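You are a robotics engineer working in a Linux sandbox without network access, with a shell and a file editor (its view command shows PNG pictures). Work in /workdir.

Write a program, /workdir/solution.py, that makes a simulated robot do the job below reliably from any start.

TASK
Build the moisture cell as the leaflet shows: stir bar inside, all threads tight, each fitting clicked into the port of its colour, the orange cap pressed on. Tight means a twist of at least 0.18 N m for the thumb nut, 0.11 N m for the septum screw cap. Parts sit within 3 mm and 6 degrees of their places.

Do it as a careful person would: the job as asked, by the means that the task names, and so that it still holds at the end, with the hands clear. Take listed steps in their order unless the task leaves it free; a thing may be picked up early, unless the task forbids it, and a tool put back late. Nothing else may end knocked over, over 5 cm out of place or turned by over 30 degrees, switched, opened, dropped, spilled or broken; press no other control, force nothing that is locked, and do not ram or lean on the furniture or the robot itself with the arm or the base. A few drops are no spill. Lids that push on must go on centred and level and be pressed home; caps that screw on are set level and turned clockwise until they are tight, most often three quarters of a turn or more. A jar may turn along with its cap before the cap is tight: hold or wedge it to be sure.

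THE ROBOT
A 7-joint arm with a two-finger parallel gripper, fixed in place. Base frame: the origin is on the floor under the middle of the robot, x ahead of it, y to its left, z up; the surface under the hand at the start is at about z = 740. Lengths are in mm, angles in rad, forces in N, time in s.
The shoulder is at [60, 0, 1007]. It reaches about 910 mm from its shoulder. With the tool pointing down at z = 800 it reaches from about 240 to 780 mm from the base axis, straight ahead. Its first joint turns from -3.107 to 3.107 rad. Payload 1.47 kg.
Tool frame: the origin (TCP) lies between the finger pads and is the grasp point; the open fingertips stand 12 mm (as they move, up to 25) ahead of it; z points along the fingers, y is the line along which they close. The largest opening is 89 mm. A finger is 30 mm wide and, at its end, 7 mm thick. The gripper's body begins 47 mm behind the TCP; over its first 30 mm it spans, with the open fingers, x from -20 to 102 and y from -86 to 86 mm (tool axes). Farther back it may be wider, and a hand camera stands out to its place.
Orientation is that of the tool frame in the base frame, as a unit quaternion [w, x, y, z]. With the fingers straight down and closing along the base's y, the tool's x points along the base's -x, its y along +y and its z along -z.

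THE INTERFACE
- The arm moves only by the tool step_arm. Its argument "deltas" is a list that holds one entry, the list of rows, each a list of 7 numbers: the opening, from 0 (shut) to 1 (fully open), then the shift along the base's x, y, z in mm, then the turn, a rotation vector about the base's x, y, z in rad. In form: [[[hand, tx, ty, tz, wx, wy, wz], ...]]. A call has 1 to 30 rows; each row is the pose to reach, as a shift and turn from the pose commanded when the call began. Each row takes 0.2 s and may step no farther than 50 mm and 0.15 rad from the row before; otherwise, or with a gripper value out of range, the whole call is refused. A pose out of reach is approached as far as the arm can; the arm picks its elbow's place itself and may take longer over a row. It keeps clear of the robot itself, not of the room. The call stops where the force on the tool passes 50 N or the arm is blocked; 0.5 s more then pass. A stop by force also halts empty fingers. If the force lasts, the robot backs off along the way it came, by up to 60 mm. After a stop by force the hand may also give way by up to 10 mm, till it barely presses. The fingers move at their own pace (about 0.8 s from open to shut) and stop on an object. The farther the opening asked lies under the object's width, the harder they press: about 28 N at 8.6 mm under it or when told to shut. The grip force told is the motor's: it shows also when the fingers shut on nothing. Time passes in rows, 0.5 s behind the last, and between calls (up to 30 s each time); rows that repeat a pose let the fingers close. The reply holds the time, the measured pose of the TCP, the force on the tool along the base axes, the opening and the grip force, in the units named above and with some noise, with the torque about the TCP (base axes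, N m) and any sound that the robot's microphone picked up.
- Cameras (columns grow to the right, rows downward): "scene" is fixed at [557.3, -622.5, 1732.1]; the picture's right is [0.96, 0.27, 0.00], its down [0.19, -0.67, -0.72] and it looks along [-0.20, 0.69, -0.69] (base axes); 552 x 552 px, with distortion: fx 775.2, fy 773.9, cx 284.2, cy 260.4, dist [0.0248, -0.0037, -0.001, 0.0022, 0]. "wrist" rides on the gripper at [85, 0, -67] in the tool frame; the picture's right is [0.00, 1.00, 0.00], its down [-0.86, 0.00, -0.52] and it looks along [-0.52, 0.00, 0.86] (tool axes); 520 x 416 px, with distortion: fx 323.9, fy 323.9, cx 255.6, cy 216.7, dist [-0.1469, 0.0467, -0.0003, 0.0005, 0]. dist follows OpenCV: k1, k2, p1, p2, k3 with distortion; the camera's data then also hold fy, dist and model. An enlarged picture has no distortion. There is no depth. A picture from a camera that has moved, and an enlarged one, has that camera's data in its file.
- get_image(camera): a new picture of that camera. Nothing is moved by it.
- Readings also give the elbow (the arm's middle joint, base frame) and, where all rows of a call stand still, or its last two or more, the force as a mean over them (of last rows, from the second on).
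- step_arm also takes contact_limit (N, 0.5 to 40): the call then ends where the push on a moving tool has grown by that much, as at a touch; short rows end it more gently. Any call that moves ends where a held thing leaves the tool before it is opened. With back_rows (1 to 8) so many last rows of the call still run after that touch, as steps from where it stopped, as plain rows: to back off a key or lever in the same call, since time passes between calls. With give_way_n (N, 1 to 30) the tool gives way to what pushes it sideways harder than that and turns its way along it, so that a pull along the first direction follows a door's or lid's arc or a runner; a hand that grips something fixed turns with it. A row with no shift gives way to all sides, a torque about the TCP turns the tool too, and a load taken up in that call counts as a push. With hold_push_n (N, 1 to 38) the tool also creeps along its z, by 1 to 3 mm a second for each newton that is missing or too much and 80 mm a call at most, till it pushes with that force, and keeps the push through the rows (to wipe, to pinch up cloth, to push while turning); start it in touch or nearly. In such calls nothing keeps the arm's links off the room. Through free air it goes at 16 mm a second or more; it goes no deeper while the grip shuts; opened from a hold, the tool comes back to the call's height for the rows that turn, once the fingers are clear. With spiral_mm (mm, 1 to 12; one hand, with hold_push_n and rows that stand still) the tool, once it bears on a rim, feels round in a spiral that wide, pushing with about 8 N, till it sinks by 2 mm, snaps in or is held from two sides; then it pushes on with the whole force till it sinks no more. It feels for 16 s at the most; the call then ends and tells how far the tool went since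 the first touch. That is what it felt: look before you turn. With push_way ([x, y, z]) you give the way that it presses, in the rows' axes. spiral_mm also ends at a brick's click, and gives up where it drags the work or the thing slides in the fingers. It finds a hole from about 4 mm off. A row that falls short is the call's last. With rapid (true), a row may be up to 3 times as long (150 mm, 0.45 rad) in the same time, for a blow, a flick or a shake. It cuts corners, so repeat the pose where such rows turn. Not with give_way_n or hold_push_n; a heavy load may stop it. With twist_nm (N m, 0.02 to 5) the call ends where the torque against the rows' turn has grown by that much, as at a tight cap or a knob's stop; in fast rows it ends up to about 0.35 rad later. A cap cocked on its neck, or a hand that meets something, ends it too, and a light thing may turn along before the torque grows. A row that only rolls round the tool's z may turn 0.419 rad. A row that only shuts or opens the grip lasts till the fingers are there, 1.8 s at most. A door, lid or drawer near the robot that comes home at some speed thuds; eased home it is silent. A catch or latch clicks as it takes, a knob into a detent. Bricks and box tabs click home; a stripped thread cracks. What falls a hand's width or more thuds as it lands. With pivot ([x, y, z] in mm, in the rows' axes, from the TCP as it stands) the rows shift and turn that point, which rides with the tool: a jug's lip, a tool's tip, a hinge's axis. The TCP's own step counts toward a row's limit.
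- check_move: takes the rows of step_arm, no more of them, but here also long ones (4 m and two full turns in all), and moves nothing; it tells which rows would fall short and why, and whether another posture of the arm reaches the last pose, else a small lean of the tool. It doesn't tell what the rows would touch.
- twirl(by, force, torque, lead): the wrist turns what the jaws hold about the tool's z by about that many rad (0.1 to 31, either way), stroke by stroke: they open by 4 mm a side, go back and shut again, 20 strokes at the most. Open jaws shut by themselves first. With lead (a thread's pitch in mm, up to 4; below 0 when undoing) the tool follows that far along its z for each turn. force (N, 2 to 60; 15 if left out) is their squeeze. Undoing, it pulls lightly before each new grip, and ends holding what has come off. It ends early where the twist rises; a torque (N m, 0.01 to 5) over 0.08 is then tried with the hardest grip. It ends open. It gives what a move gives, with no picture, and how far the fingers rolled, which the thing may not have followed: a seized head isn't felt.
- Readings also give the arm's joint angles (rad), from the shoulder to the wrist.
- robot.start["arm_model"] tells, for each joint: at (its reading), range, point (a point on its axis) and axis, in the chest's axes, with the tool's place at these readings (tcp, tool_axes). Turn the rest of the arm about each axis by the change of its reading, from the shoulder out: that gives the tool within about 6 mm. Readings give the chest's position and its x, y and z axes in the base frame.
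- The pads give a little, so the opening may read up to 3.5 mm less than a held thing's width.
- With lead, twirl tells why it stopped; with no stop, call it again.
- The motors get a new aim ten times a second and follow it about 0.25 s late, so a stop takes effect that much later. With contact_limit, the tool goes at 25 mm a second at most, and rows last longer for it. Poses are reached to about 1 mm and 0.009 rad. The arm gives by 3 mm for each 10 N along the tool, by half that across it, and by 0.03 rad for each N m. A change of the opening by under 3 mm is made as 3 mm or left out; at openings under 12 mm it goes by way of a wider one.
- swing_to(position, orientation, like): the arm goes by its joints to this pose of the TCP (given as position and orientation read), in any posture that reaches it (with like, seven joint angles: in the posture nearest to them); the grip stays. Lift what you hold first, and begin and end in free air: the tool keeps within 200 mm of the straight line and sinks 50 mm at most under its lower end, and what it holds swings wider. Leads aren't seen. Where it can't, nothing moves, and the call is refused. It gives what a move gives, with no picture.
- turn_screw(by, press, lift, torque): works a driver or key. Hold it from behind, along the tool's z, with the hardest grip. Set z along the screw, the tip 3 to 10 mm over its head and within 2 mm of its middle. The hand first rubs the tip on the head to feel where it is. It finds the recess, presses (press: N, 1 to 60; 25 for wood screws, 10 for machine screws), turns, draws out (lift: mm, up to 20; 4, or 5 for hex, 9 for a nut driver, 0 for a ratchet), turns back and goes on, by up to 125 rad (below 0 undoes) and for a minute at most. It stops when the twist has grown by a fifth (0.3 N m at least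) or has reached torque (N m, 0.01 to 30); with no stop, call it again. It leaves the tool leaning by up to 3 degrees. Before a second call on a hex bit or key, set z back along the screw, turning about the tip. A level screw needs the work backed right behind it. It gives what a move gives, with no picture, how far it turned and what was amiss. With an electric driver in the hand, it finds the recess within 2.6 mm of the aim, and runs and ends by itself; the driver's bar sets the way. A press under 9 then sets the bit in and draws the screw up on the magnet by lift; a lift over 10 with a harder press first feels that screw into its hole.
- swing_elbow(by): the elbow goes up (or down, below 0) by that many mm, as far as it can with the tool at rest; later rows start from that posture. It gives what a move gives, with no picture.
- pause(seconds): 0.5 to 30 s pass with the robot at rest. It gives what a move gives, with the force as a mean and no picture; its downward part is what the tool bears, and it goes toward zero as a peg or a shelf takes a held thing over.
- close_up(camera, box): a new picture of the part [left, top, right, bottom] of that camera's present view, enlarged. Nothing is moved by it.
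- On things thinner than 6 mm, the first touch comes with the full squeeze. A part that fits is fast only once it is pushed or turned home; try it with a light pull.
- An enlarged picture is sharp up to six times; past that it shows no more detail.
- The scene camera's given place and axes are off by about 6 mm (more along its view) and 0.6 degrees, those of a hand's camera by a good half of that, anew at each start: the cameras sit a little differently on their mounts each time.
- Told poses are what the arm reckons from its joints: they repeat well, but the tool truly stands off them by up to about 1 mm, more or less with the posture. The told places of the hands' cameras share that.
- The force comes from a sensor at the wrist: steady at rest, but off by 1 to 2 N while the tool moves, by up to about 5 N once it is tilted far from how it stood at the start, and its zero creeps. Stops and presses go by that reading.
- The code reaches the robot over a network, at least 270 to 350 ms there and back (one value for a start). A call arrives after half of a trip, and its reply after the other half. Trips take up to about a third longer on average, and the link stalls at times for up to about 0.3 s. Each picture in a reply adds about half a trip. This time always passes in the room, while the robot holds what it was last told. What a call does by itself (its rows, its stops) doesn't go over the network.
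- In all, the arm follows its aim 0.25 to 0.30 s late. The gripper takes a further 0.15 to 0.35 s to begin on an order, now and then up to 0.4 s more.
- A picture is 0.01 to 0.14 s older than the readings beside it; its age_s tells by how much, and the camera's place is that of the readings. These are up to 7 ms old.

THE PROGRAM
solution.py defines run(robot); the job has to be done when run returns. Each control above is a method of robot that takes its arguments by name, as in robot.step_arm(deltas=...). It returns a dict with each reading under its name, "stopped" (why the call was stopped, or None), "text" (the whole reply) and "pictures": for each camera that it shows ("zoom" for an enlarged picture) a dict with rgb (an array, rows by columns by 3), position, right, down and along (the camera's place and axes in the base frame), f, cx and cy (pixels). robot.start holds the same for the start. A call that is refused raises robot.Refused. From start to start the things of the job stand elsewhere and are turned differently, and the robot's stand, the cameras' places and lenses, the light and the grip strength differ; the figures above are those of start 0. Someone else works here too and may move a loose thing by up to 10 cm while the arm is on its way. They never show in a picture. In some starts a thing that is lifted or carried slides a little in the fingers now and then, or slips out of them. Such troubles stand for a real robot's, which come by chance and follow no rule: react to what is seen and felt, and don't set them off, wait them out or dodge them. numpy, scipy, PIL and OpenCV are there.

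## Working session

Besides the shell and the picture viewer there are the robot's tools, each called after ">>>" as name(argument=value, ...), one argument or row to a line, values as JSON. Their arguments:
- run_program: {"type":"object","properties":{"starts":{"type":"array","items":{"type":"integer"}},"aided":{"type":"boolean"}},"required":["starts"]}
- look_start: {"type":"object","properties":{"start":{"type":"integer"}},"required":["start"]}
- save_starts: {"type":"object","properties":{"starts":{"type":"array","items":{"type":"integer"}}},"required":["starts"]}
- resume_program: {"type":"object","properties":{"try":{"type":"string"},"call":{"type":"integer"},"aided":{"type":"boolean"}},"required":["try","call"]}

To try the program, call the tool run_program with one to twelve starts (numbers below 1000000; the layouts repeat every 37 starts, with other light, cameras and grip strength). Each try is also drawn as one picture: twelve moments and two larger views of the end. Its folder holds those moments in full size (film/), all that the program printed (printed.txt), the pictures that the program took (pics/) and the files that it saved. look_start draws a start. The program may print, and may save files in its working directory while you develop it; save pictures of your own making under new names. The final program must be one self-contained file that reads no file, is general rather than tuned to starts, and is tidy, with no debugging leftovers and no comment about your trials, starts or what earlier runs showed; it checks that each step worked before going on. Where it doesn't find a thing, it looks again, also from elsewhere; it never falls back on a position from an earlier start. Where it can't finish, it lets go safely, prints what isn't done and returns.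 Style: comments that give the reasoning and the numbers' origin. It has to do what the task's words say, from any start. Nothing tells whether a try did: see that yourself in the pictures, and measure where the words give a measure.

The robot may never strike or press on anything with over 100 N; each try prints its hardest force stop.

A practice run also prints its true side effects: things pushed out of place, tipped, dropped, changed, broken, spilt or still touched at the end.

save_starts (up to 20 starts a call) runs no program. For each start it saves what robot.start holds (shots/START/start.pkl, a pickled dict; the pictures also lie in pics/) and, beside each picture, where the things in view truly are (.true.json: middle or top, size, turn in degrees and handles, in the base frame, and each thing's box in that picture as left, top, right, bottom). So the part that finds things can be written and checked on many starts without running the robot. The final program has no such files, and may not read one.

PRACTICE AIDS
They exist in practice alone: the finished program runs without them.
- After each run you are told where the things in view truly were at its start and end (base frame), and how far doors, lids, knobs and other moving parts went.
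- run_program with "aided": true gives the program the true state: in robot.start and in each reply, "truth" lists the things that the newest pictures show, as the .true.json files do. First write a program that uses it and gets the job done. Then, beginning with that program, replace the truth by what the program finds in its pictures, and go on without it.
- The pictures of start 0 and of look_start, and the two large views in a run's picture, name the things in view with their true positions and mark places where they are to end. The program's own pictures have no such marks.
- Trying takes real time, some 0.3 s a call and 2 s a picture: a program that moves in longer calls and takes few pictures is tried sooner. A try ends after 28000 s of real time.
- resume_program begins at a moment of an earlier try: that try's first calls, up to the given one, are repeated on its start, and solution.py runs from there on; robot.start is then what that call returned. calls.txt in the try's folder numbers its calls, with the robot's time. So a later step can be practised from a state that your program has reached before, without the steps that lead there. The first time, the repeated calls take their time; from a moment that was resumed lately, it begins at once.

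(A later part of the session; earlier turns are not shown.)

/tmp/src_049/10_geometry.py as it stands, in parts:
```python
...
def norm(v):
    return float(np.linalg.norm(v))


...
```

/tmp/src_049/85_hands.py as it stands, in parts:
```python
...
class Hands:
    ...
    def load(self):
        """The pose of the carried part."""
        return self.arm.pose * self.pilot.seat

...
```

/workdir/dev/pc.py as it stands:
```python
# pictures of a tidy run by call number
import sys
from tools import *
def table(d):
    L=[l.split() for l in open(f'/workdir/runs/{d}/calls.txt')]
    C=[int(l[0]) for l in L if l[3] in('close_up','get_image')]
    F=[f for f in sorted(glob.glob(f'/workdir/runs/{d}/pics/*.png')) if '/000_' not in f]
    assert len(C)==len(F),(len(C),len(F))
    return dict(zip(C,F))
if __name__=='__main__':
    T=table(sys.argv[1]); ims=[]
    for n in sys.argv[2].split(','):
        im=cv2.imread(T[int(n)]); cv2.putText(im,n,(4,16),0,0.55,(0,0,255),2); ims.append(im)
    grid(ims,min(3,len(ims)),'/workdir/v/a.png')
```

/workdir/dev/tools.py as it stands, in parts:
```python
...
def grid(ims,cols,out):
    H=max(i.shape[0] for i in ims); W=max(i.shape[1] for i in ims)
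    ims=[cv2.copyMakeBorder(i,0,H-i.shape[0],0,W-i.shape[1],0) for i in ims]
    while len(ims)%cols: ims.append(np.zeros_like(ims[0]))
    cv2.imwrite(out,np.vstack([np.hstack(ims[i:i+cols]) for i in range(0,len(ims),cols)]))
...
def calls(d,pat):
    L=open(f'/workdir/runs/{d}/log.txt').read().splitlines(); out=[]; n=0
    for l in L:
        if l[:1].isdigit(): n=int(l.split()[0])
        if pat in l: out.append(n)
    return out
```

View /workdir/runs/049_start370/film.png

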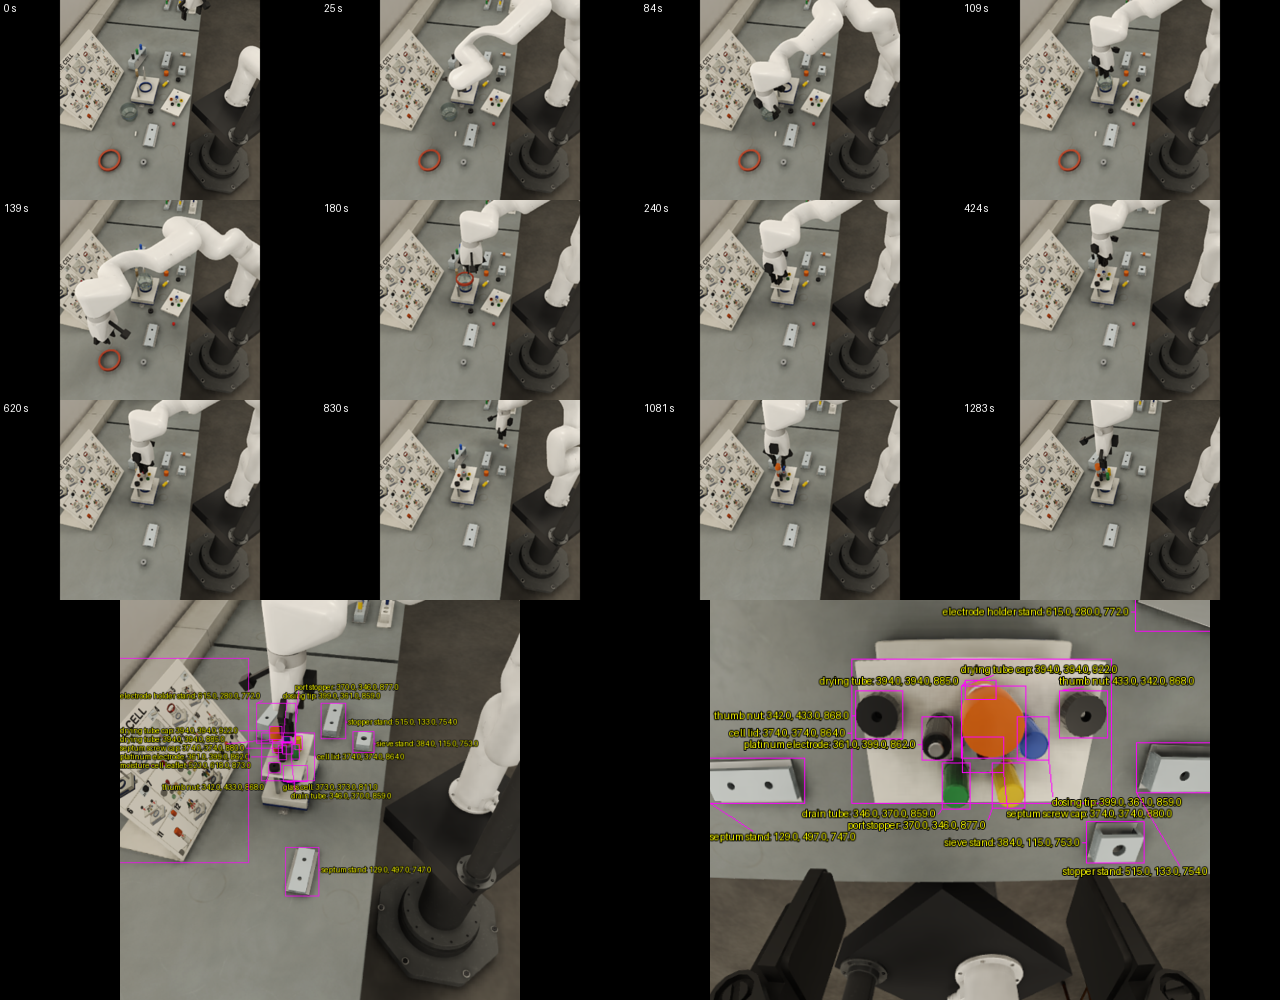

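```bash
cd /workdir/dev; ls ../runs/049_start363/pics | head -12; cat ../runs/049_start363/pics/$(ls ../runs/049_start363/pics | grep json | sed -n 20p) ; echo; sed -n 1,40p tools.py | cut -c1-200; cat ../runs/049_start363/printed.txt | head
```

```text
000_scene.json
000_scene.png
000_wrist.json
000_wrist.png
005_wrist.json
005_wrist.png
009_wrist.json
009_wrist.png
012_wrist.json
012_wrist.png
016_wrist.json
016_wrist.png
{"position": [243.9, 550.5, 885.9], "right": [0.2701, 0.9628, 0.0016], "down": [0.8225, -0.2316, 0.5194], "along": [0.5004, -0.139, -0.8545], "f": 523.5, "cx": 102.9, "cy": 215.0, "age_s": 0.116}
import pickle, sys, glob, json, os, time
def load_src(g, upto='99'):
    g.setdefault('note',lambda *a,**k:None)
    for f in sorted(glob.glob(os.environ.get('SRC','/workdir/src')+'/*.py')):
        if os.path.basename(f)[:2]<=upto: exec(compile(open(f).read(),f,'exec'),g)
import numpy as np, cv2
np.set_printoptions(precision=2, suppress=True, linewidth=200)
def pk(f): return pickle.load(open(f,'rb'))
def draw(g, view, things, k=1, spacing=0.8, im=None, col=(0,255,0)):
    if im is None: im=cv2.resize(view.rgb[...,::-1].clip(0,255).astype(np.uint8),None,fx=k,fy=k,interpolation=cv2.INTER_CUBIC)
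    for solids,pose in things:
        P,T=g['outline'](solids,pose,view.eye,spacing); P=P[view.sees(pose(P))]
        for u in view.project(pose(P)):
            u=(u+0.5)*k-0.5
            cv2.circle(im,(int(u[0]*8),int(u[1]*8)),6,col,-1,cv2.LINE_AA,3)
    return im
def grid(ims,cols,out):
    H=max(i.shape[0] for i in ims); W=max(i.shape[1] for i in ims)
    ims=[cv2.copyMakeBorder(i,0,H-i.shape[0],0,W-i.shape[1],0) for i in ims]
    while len(ims)%cols: ims.append(np.zeros_like(ims[0]))
    cv2.imwrite(out,np.vstack([np.hstack(ims[i:i+cols]) for i in range(0,len(ims),cols)]))
def folder(i):
    return f'/workdir/runs/006_start{i}' if i in (2,3) else f'/workdir/runs/009_start{i}'
def pics(d):
    fs=sorted(glob.glob(d+'/p[0-9]*.pkl')); return [pk(f) for f in fs]
def truth(i):
    T=json.load(open(f'/workdir/shots/{i}/pics/000_scene.true.json'))['things']
    return T
NAMES={'glass cell':'GLASS','cell stir bar':'BAR','seal ring':'RING','cell lid':'LID','septum':'SEPTUM','sieve cartridge':'SIEVE','thumb nut':'NUT','septum screw cap':'SCREW_CAP','platinum electrode':

def mkview(g,P,arm):
    v=g['View'](P); v.tool=v.told*arm.camera_in_tool.inverse()
    if 'tcp' in P: v.tool.p=np.array(P['tcp']); v.told=v.tool*arm.camera_in_tool
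    v.camera=v.told*arm.mount; v.fingers=[(g['finger_solids'](P['width']),v.tool)]; return v
def mkarm(g,d):
    class R: start=pk(d+'/start.pkl')
    return g['Arm'](R)

def state(g,d,tag):
    S=pk(f'/workdir/runs/{d}/state_{tag}.pkl')
The moisture cell is built.
```

```bash
cd /workdir/dev; cat > hid.py <<'E'
from pc import *
C={363:(409,339),364:(373,374),365:(444,444),366:(479,409),367:(444,373),368:(479,409),369:(479,339),370:(374,374),371:(429,200),372:(373,373)}
def proj(J,p):
    d=np.array(p)-J['position']; z=d@J['along']
    return np.array([J['cx']+J['f']*(d@J['right'])/z, J['cy']+J['f']*(d@J['down'])/z]),z
def visits(s):
    d=f'049_start{s}'; T=table(d); L={int(l.split()[0]):l.split()[3] for l in open(f'/workdir/runs/{d}/calls.txt')}
    out=[]
    for n,f in T.items():
        if L[n]!='close_up': continue
        J=json.load(open(f[:-3]+'json')); h,w=cv2.imread(f).shape[:2]
        best=min((np.linalg.norm((proj(J,(*C[s],z))[0]-(w/2,h/2))*proj(J,(*C[s],z))[1]/J['f']),z) for z in range(770,950,5))
        out.append((n,best[0]<40,best[1],round(J['f'])))
    return T,L,out
if __name__=='__main__':
  for s in C:
    T,L,o=visits(s)
    tw=[n for n in L if L[n]=='twirl']
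    ev=sorted([(n,'c' if a else '.') for n,a,_,_ in o]+[(n,'T') for n in tw])
    print(s,' '.join(f'{n}' if k=='c' else k for n,k in ev))
E
python hid.py
```

```text
363 16 18 21 24 26 . . 40 49 . . 65 75 . . 88 94 95 . . 110 118 . . . T T T T . . . 159 T T T . . . 184 193 . . 207 T T 215 . . . . . 252 267 . . 280 288 . . 302 314 . . 326 348 . . 362 379 . . 395 427 . . 441 457
364 14 16 19 22 24 . . 36 44 . . 58 69 . . 85 92 93 . . 107 116 . . . . . 140 . . . 165 . . . . 192 . . 205 T T T . . . . T T T 244 . . . 259 271 . . 284 T T 292 . . 308 325 . . 338 344 . . 357 369 . . 383 402 . . 417 431 . . 447 466 . . 481 498
365 14 16 19 22 24 . . 38 45 . . 59 67 . . . . 100 . . 115 124 125 . . 139 145 . . . T T T 167 . . . T T T T . . . 205 216 . . 230 T T 236 . . . . . 270 287 . . 301 308 . . 321 335 . . . . . . . 379 398 . . 413 445 . . 458 487 . . 502 517
366 15 17 20 23 25 . . 38 47 . . 61 72 . . . . 98 . . 112 120 121 . . 134 141 . . . T T T . . . 179 T T T . . . 204 211 . . 225 T T 232 . . 250 265 . . 278 285 . . 301 327 . . 347 365 . . 382 396 398 . . 412 431 . . 446 464
367 15 17 20 23 25 . . . 47 56 . . 71 78 . . 96 104 105 . . 119 125 . . . T T T . . . 162 T T T . . . 185 193 . . 208 T T 217 . . 231 245 . . 258 270 . . 283 294 . . 307 322 . . 338 354 . . 369 386 . . 399 412
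368 14 16 19 22 24 . . . . . 57 66 . . 81 91 . . 107 116 117 . . 132 139 . . . 163 . . 175 T T T . . . . T T T 213 . . 228 240 . . 256 T T 263 . . 277 293 . . 310 316 . . 330 342 . . 356 376 . . 391 407 . . 422 446 . . 460 473
369 15 17 20 23 25 . . 40 47 . . 62 69 . . 82 90 91 . . 104 111 . . 126 T T T 137 . . . T T T 161 . . 176 183 . . 197 T T 207 . . . . . 245 260 . . 274 283 . . 296 309 . . 323 340 . . 353 370 . . 385 403 . . 417 434
370 15 17 20 23 25 . . 40 46 . . 61 63 . . 78 85 86 . . 99 107 . . 121 T T T . . . . T T T 155 . . . 170 179 . . 193 T T 202 . . 216 . . . . . 248 265 . . 278 286 . . 301 314 . . 328 345 . . 358 378 . . . . . . . . . . 433 462 . . 478 494
371 15 17 20 22 24 . 37 . 55 . . . 84 95 . . 109 119 . . 135 144 145 . . 159 169 . . . . 202 . . 216 T T T . . . 241 T T T 248 . . 264 273 . . 289 T T 298 . . 312 329 . . 342 351 . . 367 391 . . 404 419 . . 433 452 . . . 473 491 . . 505 524
372 15 17 20 23 25 . . 38 50 . . 63 71 . . 86 93 94 . . 107 115 . . . T T T T . . . . T T T T . . . 176 184 . . 198 T T 205 . . . . . 240 258 . . 272 278 . . 291 303 . . 316 335 . . 348 362 . . . . . 392 419 . . 434 451
```

```bash
cd /workdir/dev; cat > hid2.py <<'E'
from hid import *
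P={363:(75,95,193,288),364:(69,93,271,344),365:(100,125,216,308),366:(98,121,211,285),367:(78,105,193,270),368:(91,117,240,316),369:(69,91,183,283),370:(63,86,179,286),371:(119,145,273,351),372:(71,94,184,278)}
for name,ss in (('a',list(P)[:5]),('b',list(P)[5:])):
    ims=[]
    for s in ss:
        T=table(f'049_start{s}')
        for n in P[s]:
            im=cv2.imread(T[n]); k=min(300/im.shape[1],240/im.shape[0]); im=cv2.resize(im,None,fx=k,fy=k,interpolation=cv2.INTER_AREA)
            cv2.putText(im,f'{s}:{n}',(4,16),0,0.55,(0,0,255),2); ims.append(im)
    grid(ims,4,f'/workdir/v/{name}.png')
E
python hid2.py
```

```text
(no output)
```

View /workdir/v/a.png

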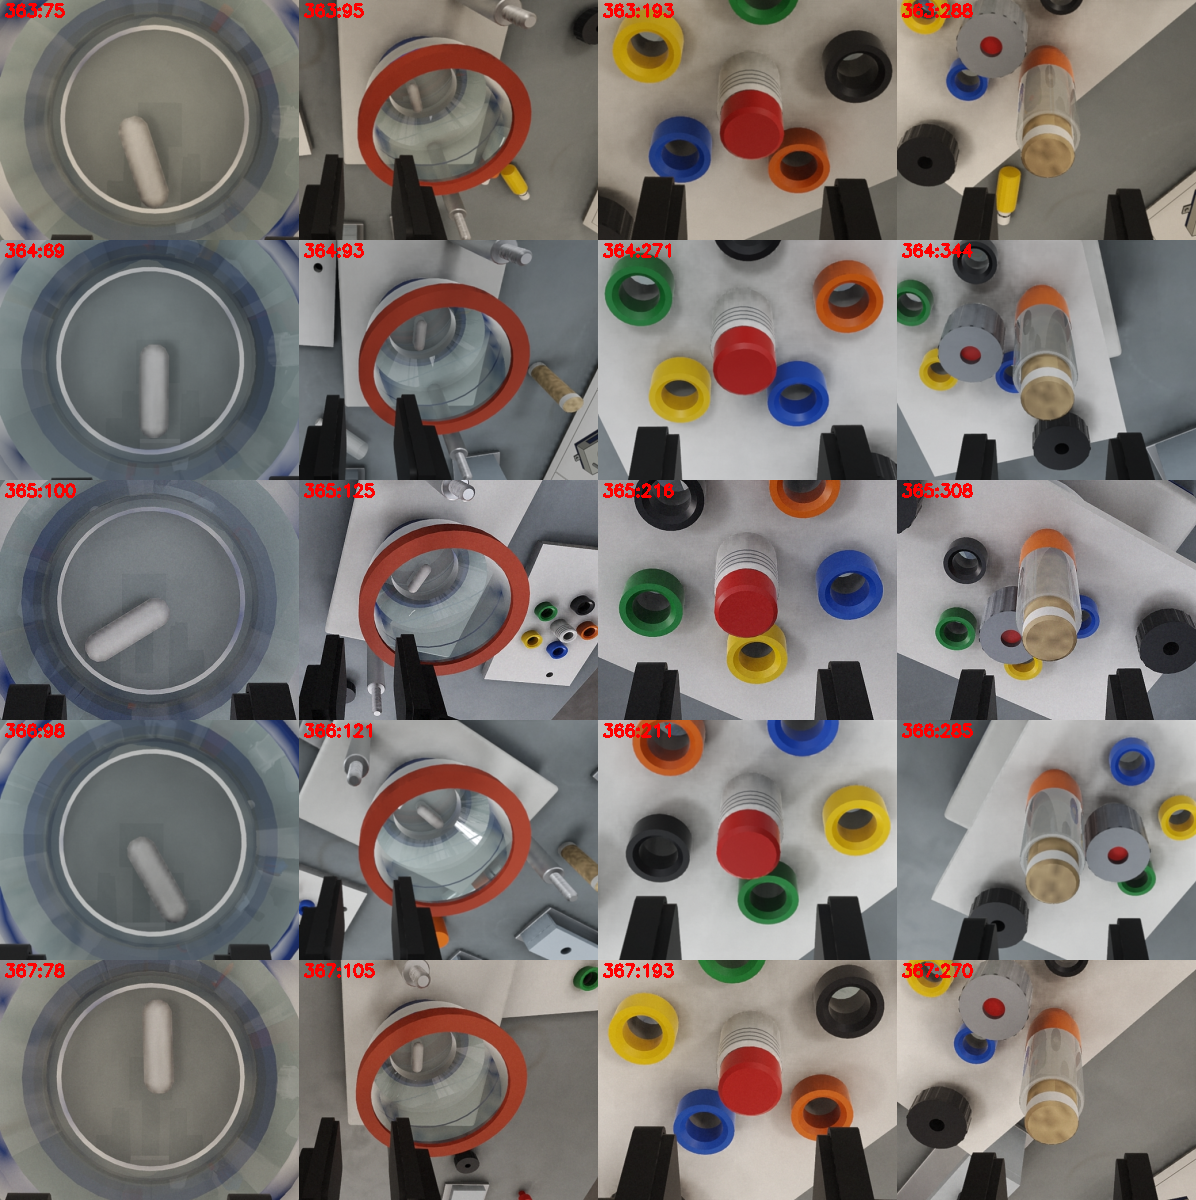

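View /workdir/v/b.png

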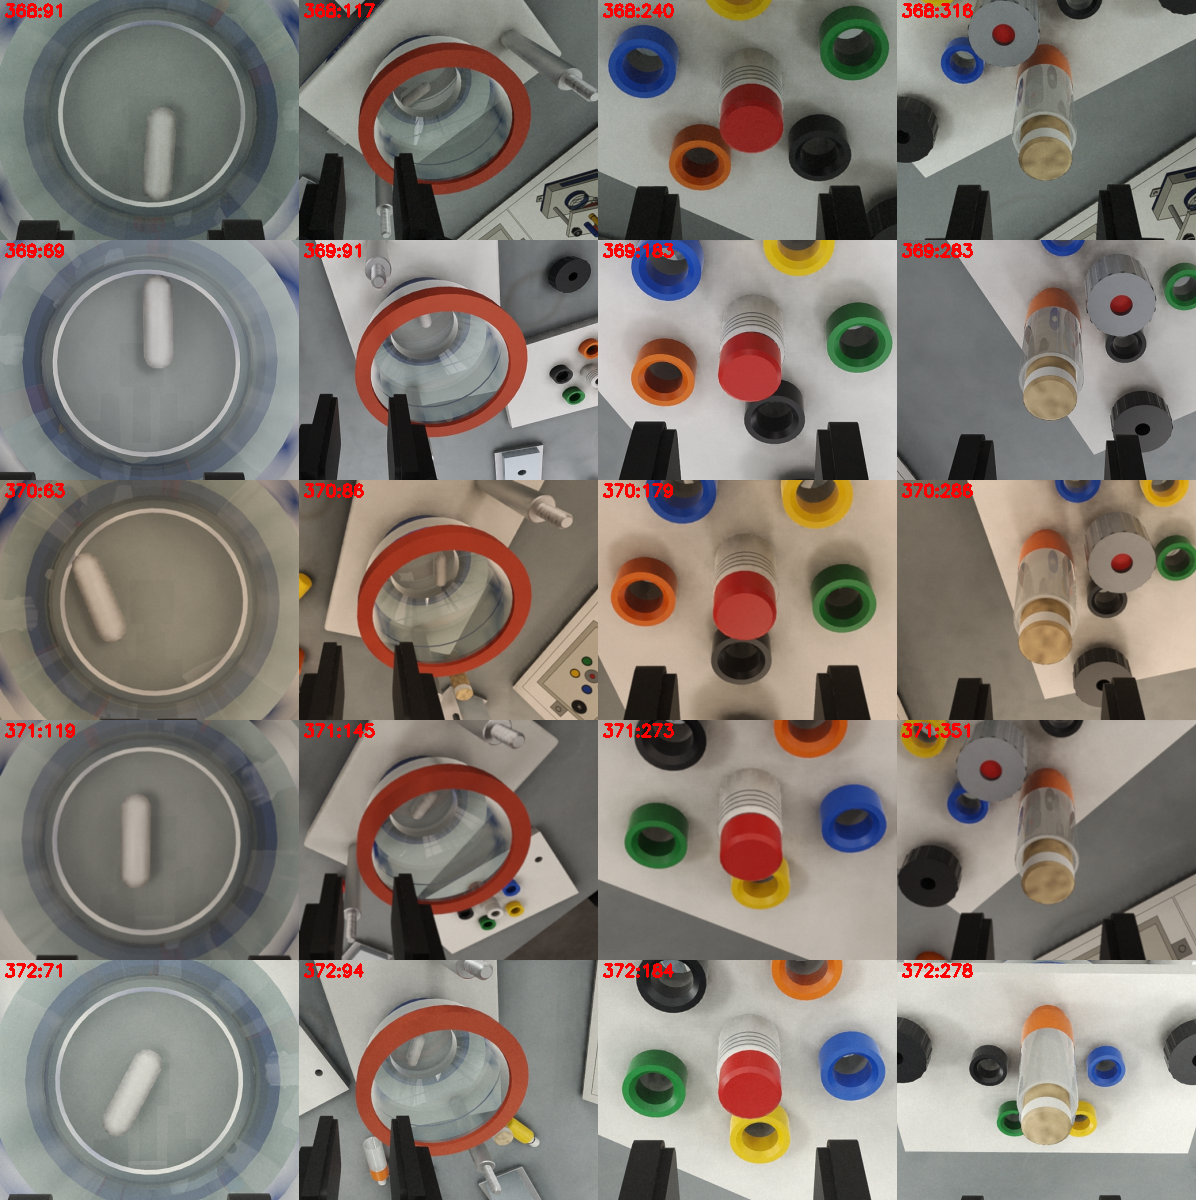

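```bash
cd /workdir; cmp solution.py runs/049_start372/solution.py && echo "file = the one that was run"; grep -n "note(\|print(\|open(\|import \|time.sleep" solution.py; echo ---; grep -n -i -E "(#|\"\"\").*\b(trial|tries|start [0-9]|starts|earlier run|runs showed|debug|todo|practice|truth|layout)" solution.py; echo ---; for s in $(seq 363 372); do echo "$s: $(tr '\n' '|' < runs/049_start$s/printed.txt)"; done
```

```text
file = the one that was run
10:import collections
11:import contextlib
12:import functools
13:import itertools
14:import math
16:import cv2
17:import numpy as np
18:from scipy import linalg, ndimage
19:from scipy.spatial.transform import Rotation
2356:                print(f'Trying again: {trouble}.')
2597:        print('The moisture cell is built.')
2599:        print(f'Stopped: {trouble}. Not done: ' + ', '.join(step.thing.kind.name for step in build.to_do) + '.')
---
2348:        """Tries an action till it goes through, each time with an empty hand."""
---
363: The moisture cell is built.|
364: Trying again: the arm stopped on its way (the held thing left the tool; the commanded pose is now the measured one).|The moisture cell is built.|
365: Trying again: the arm stopped on its way (the held thing left the tool; the commanded pose is now the measured one).|The moisture cell is built.|
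366: The moisture cell is built.|
367: The moisture cell is built.|
368: The moisture cell is built.|
369: The moisture cell is built.|
370: Trying again: the arm stopped on its way (the held thing left the tool; the commanded pose is now the measured one).|Trying again: the drying tube has swung round in the fingers.|Trying again: the arm stopped on its way (the held thing left the tool; the commanded pose is now the measured one).|The moisture cell is built.|
371: The moisture cell is built.|
372: The moisture cell is built.|
```

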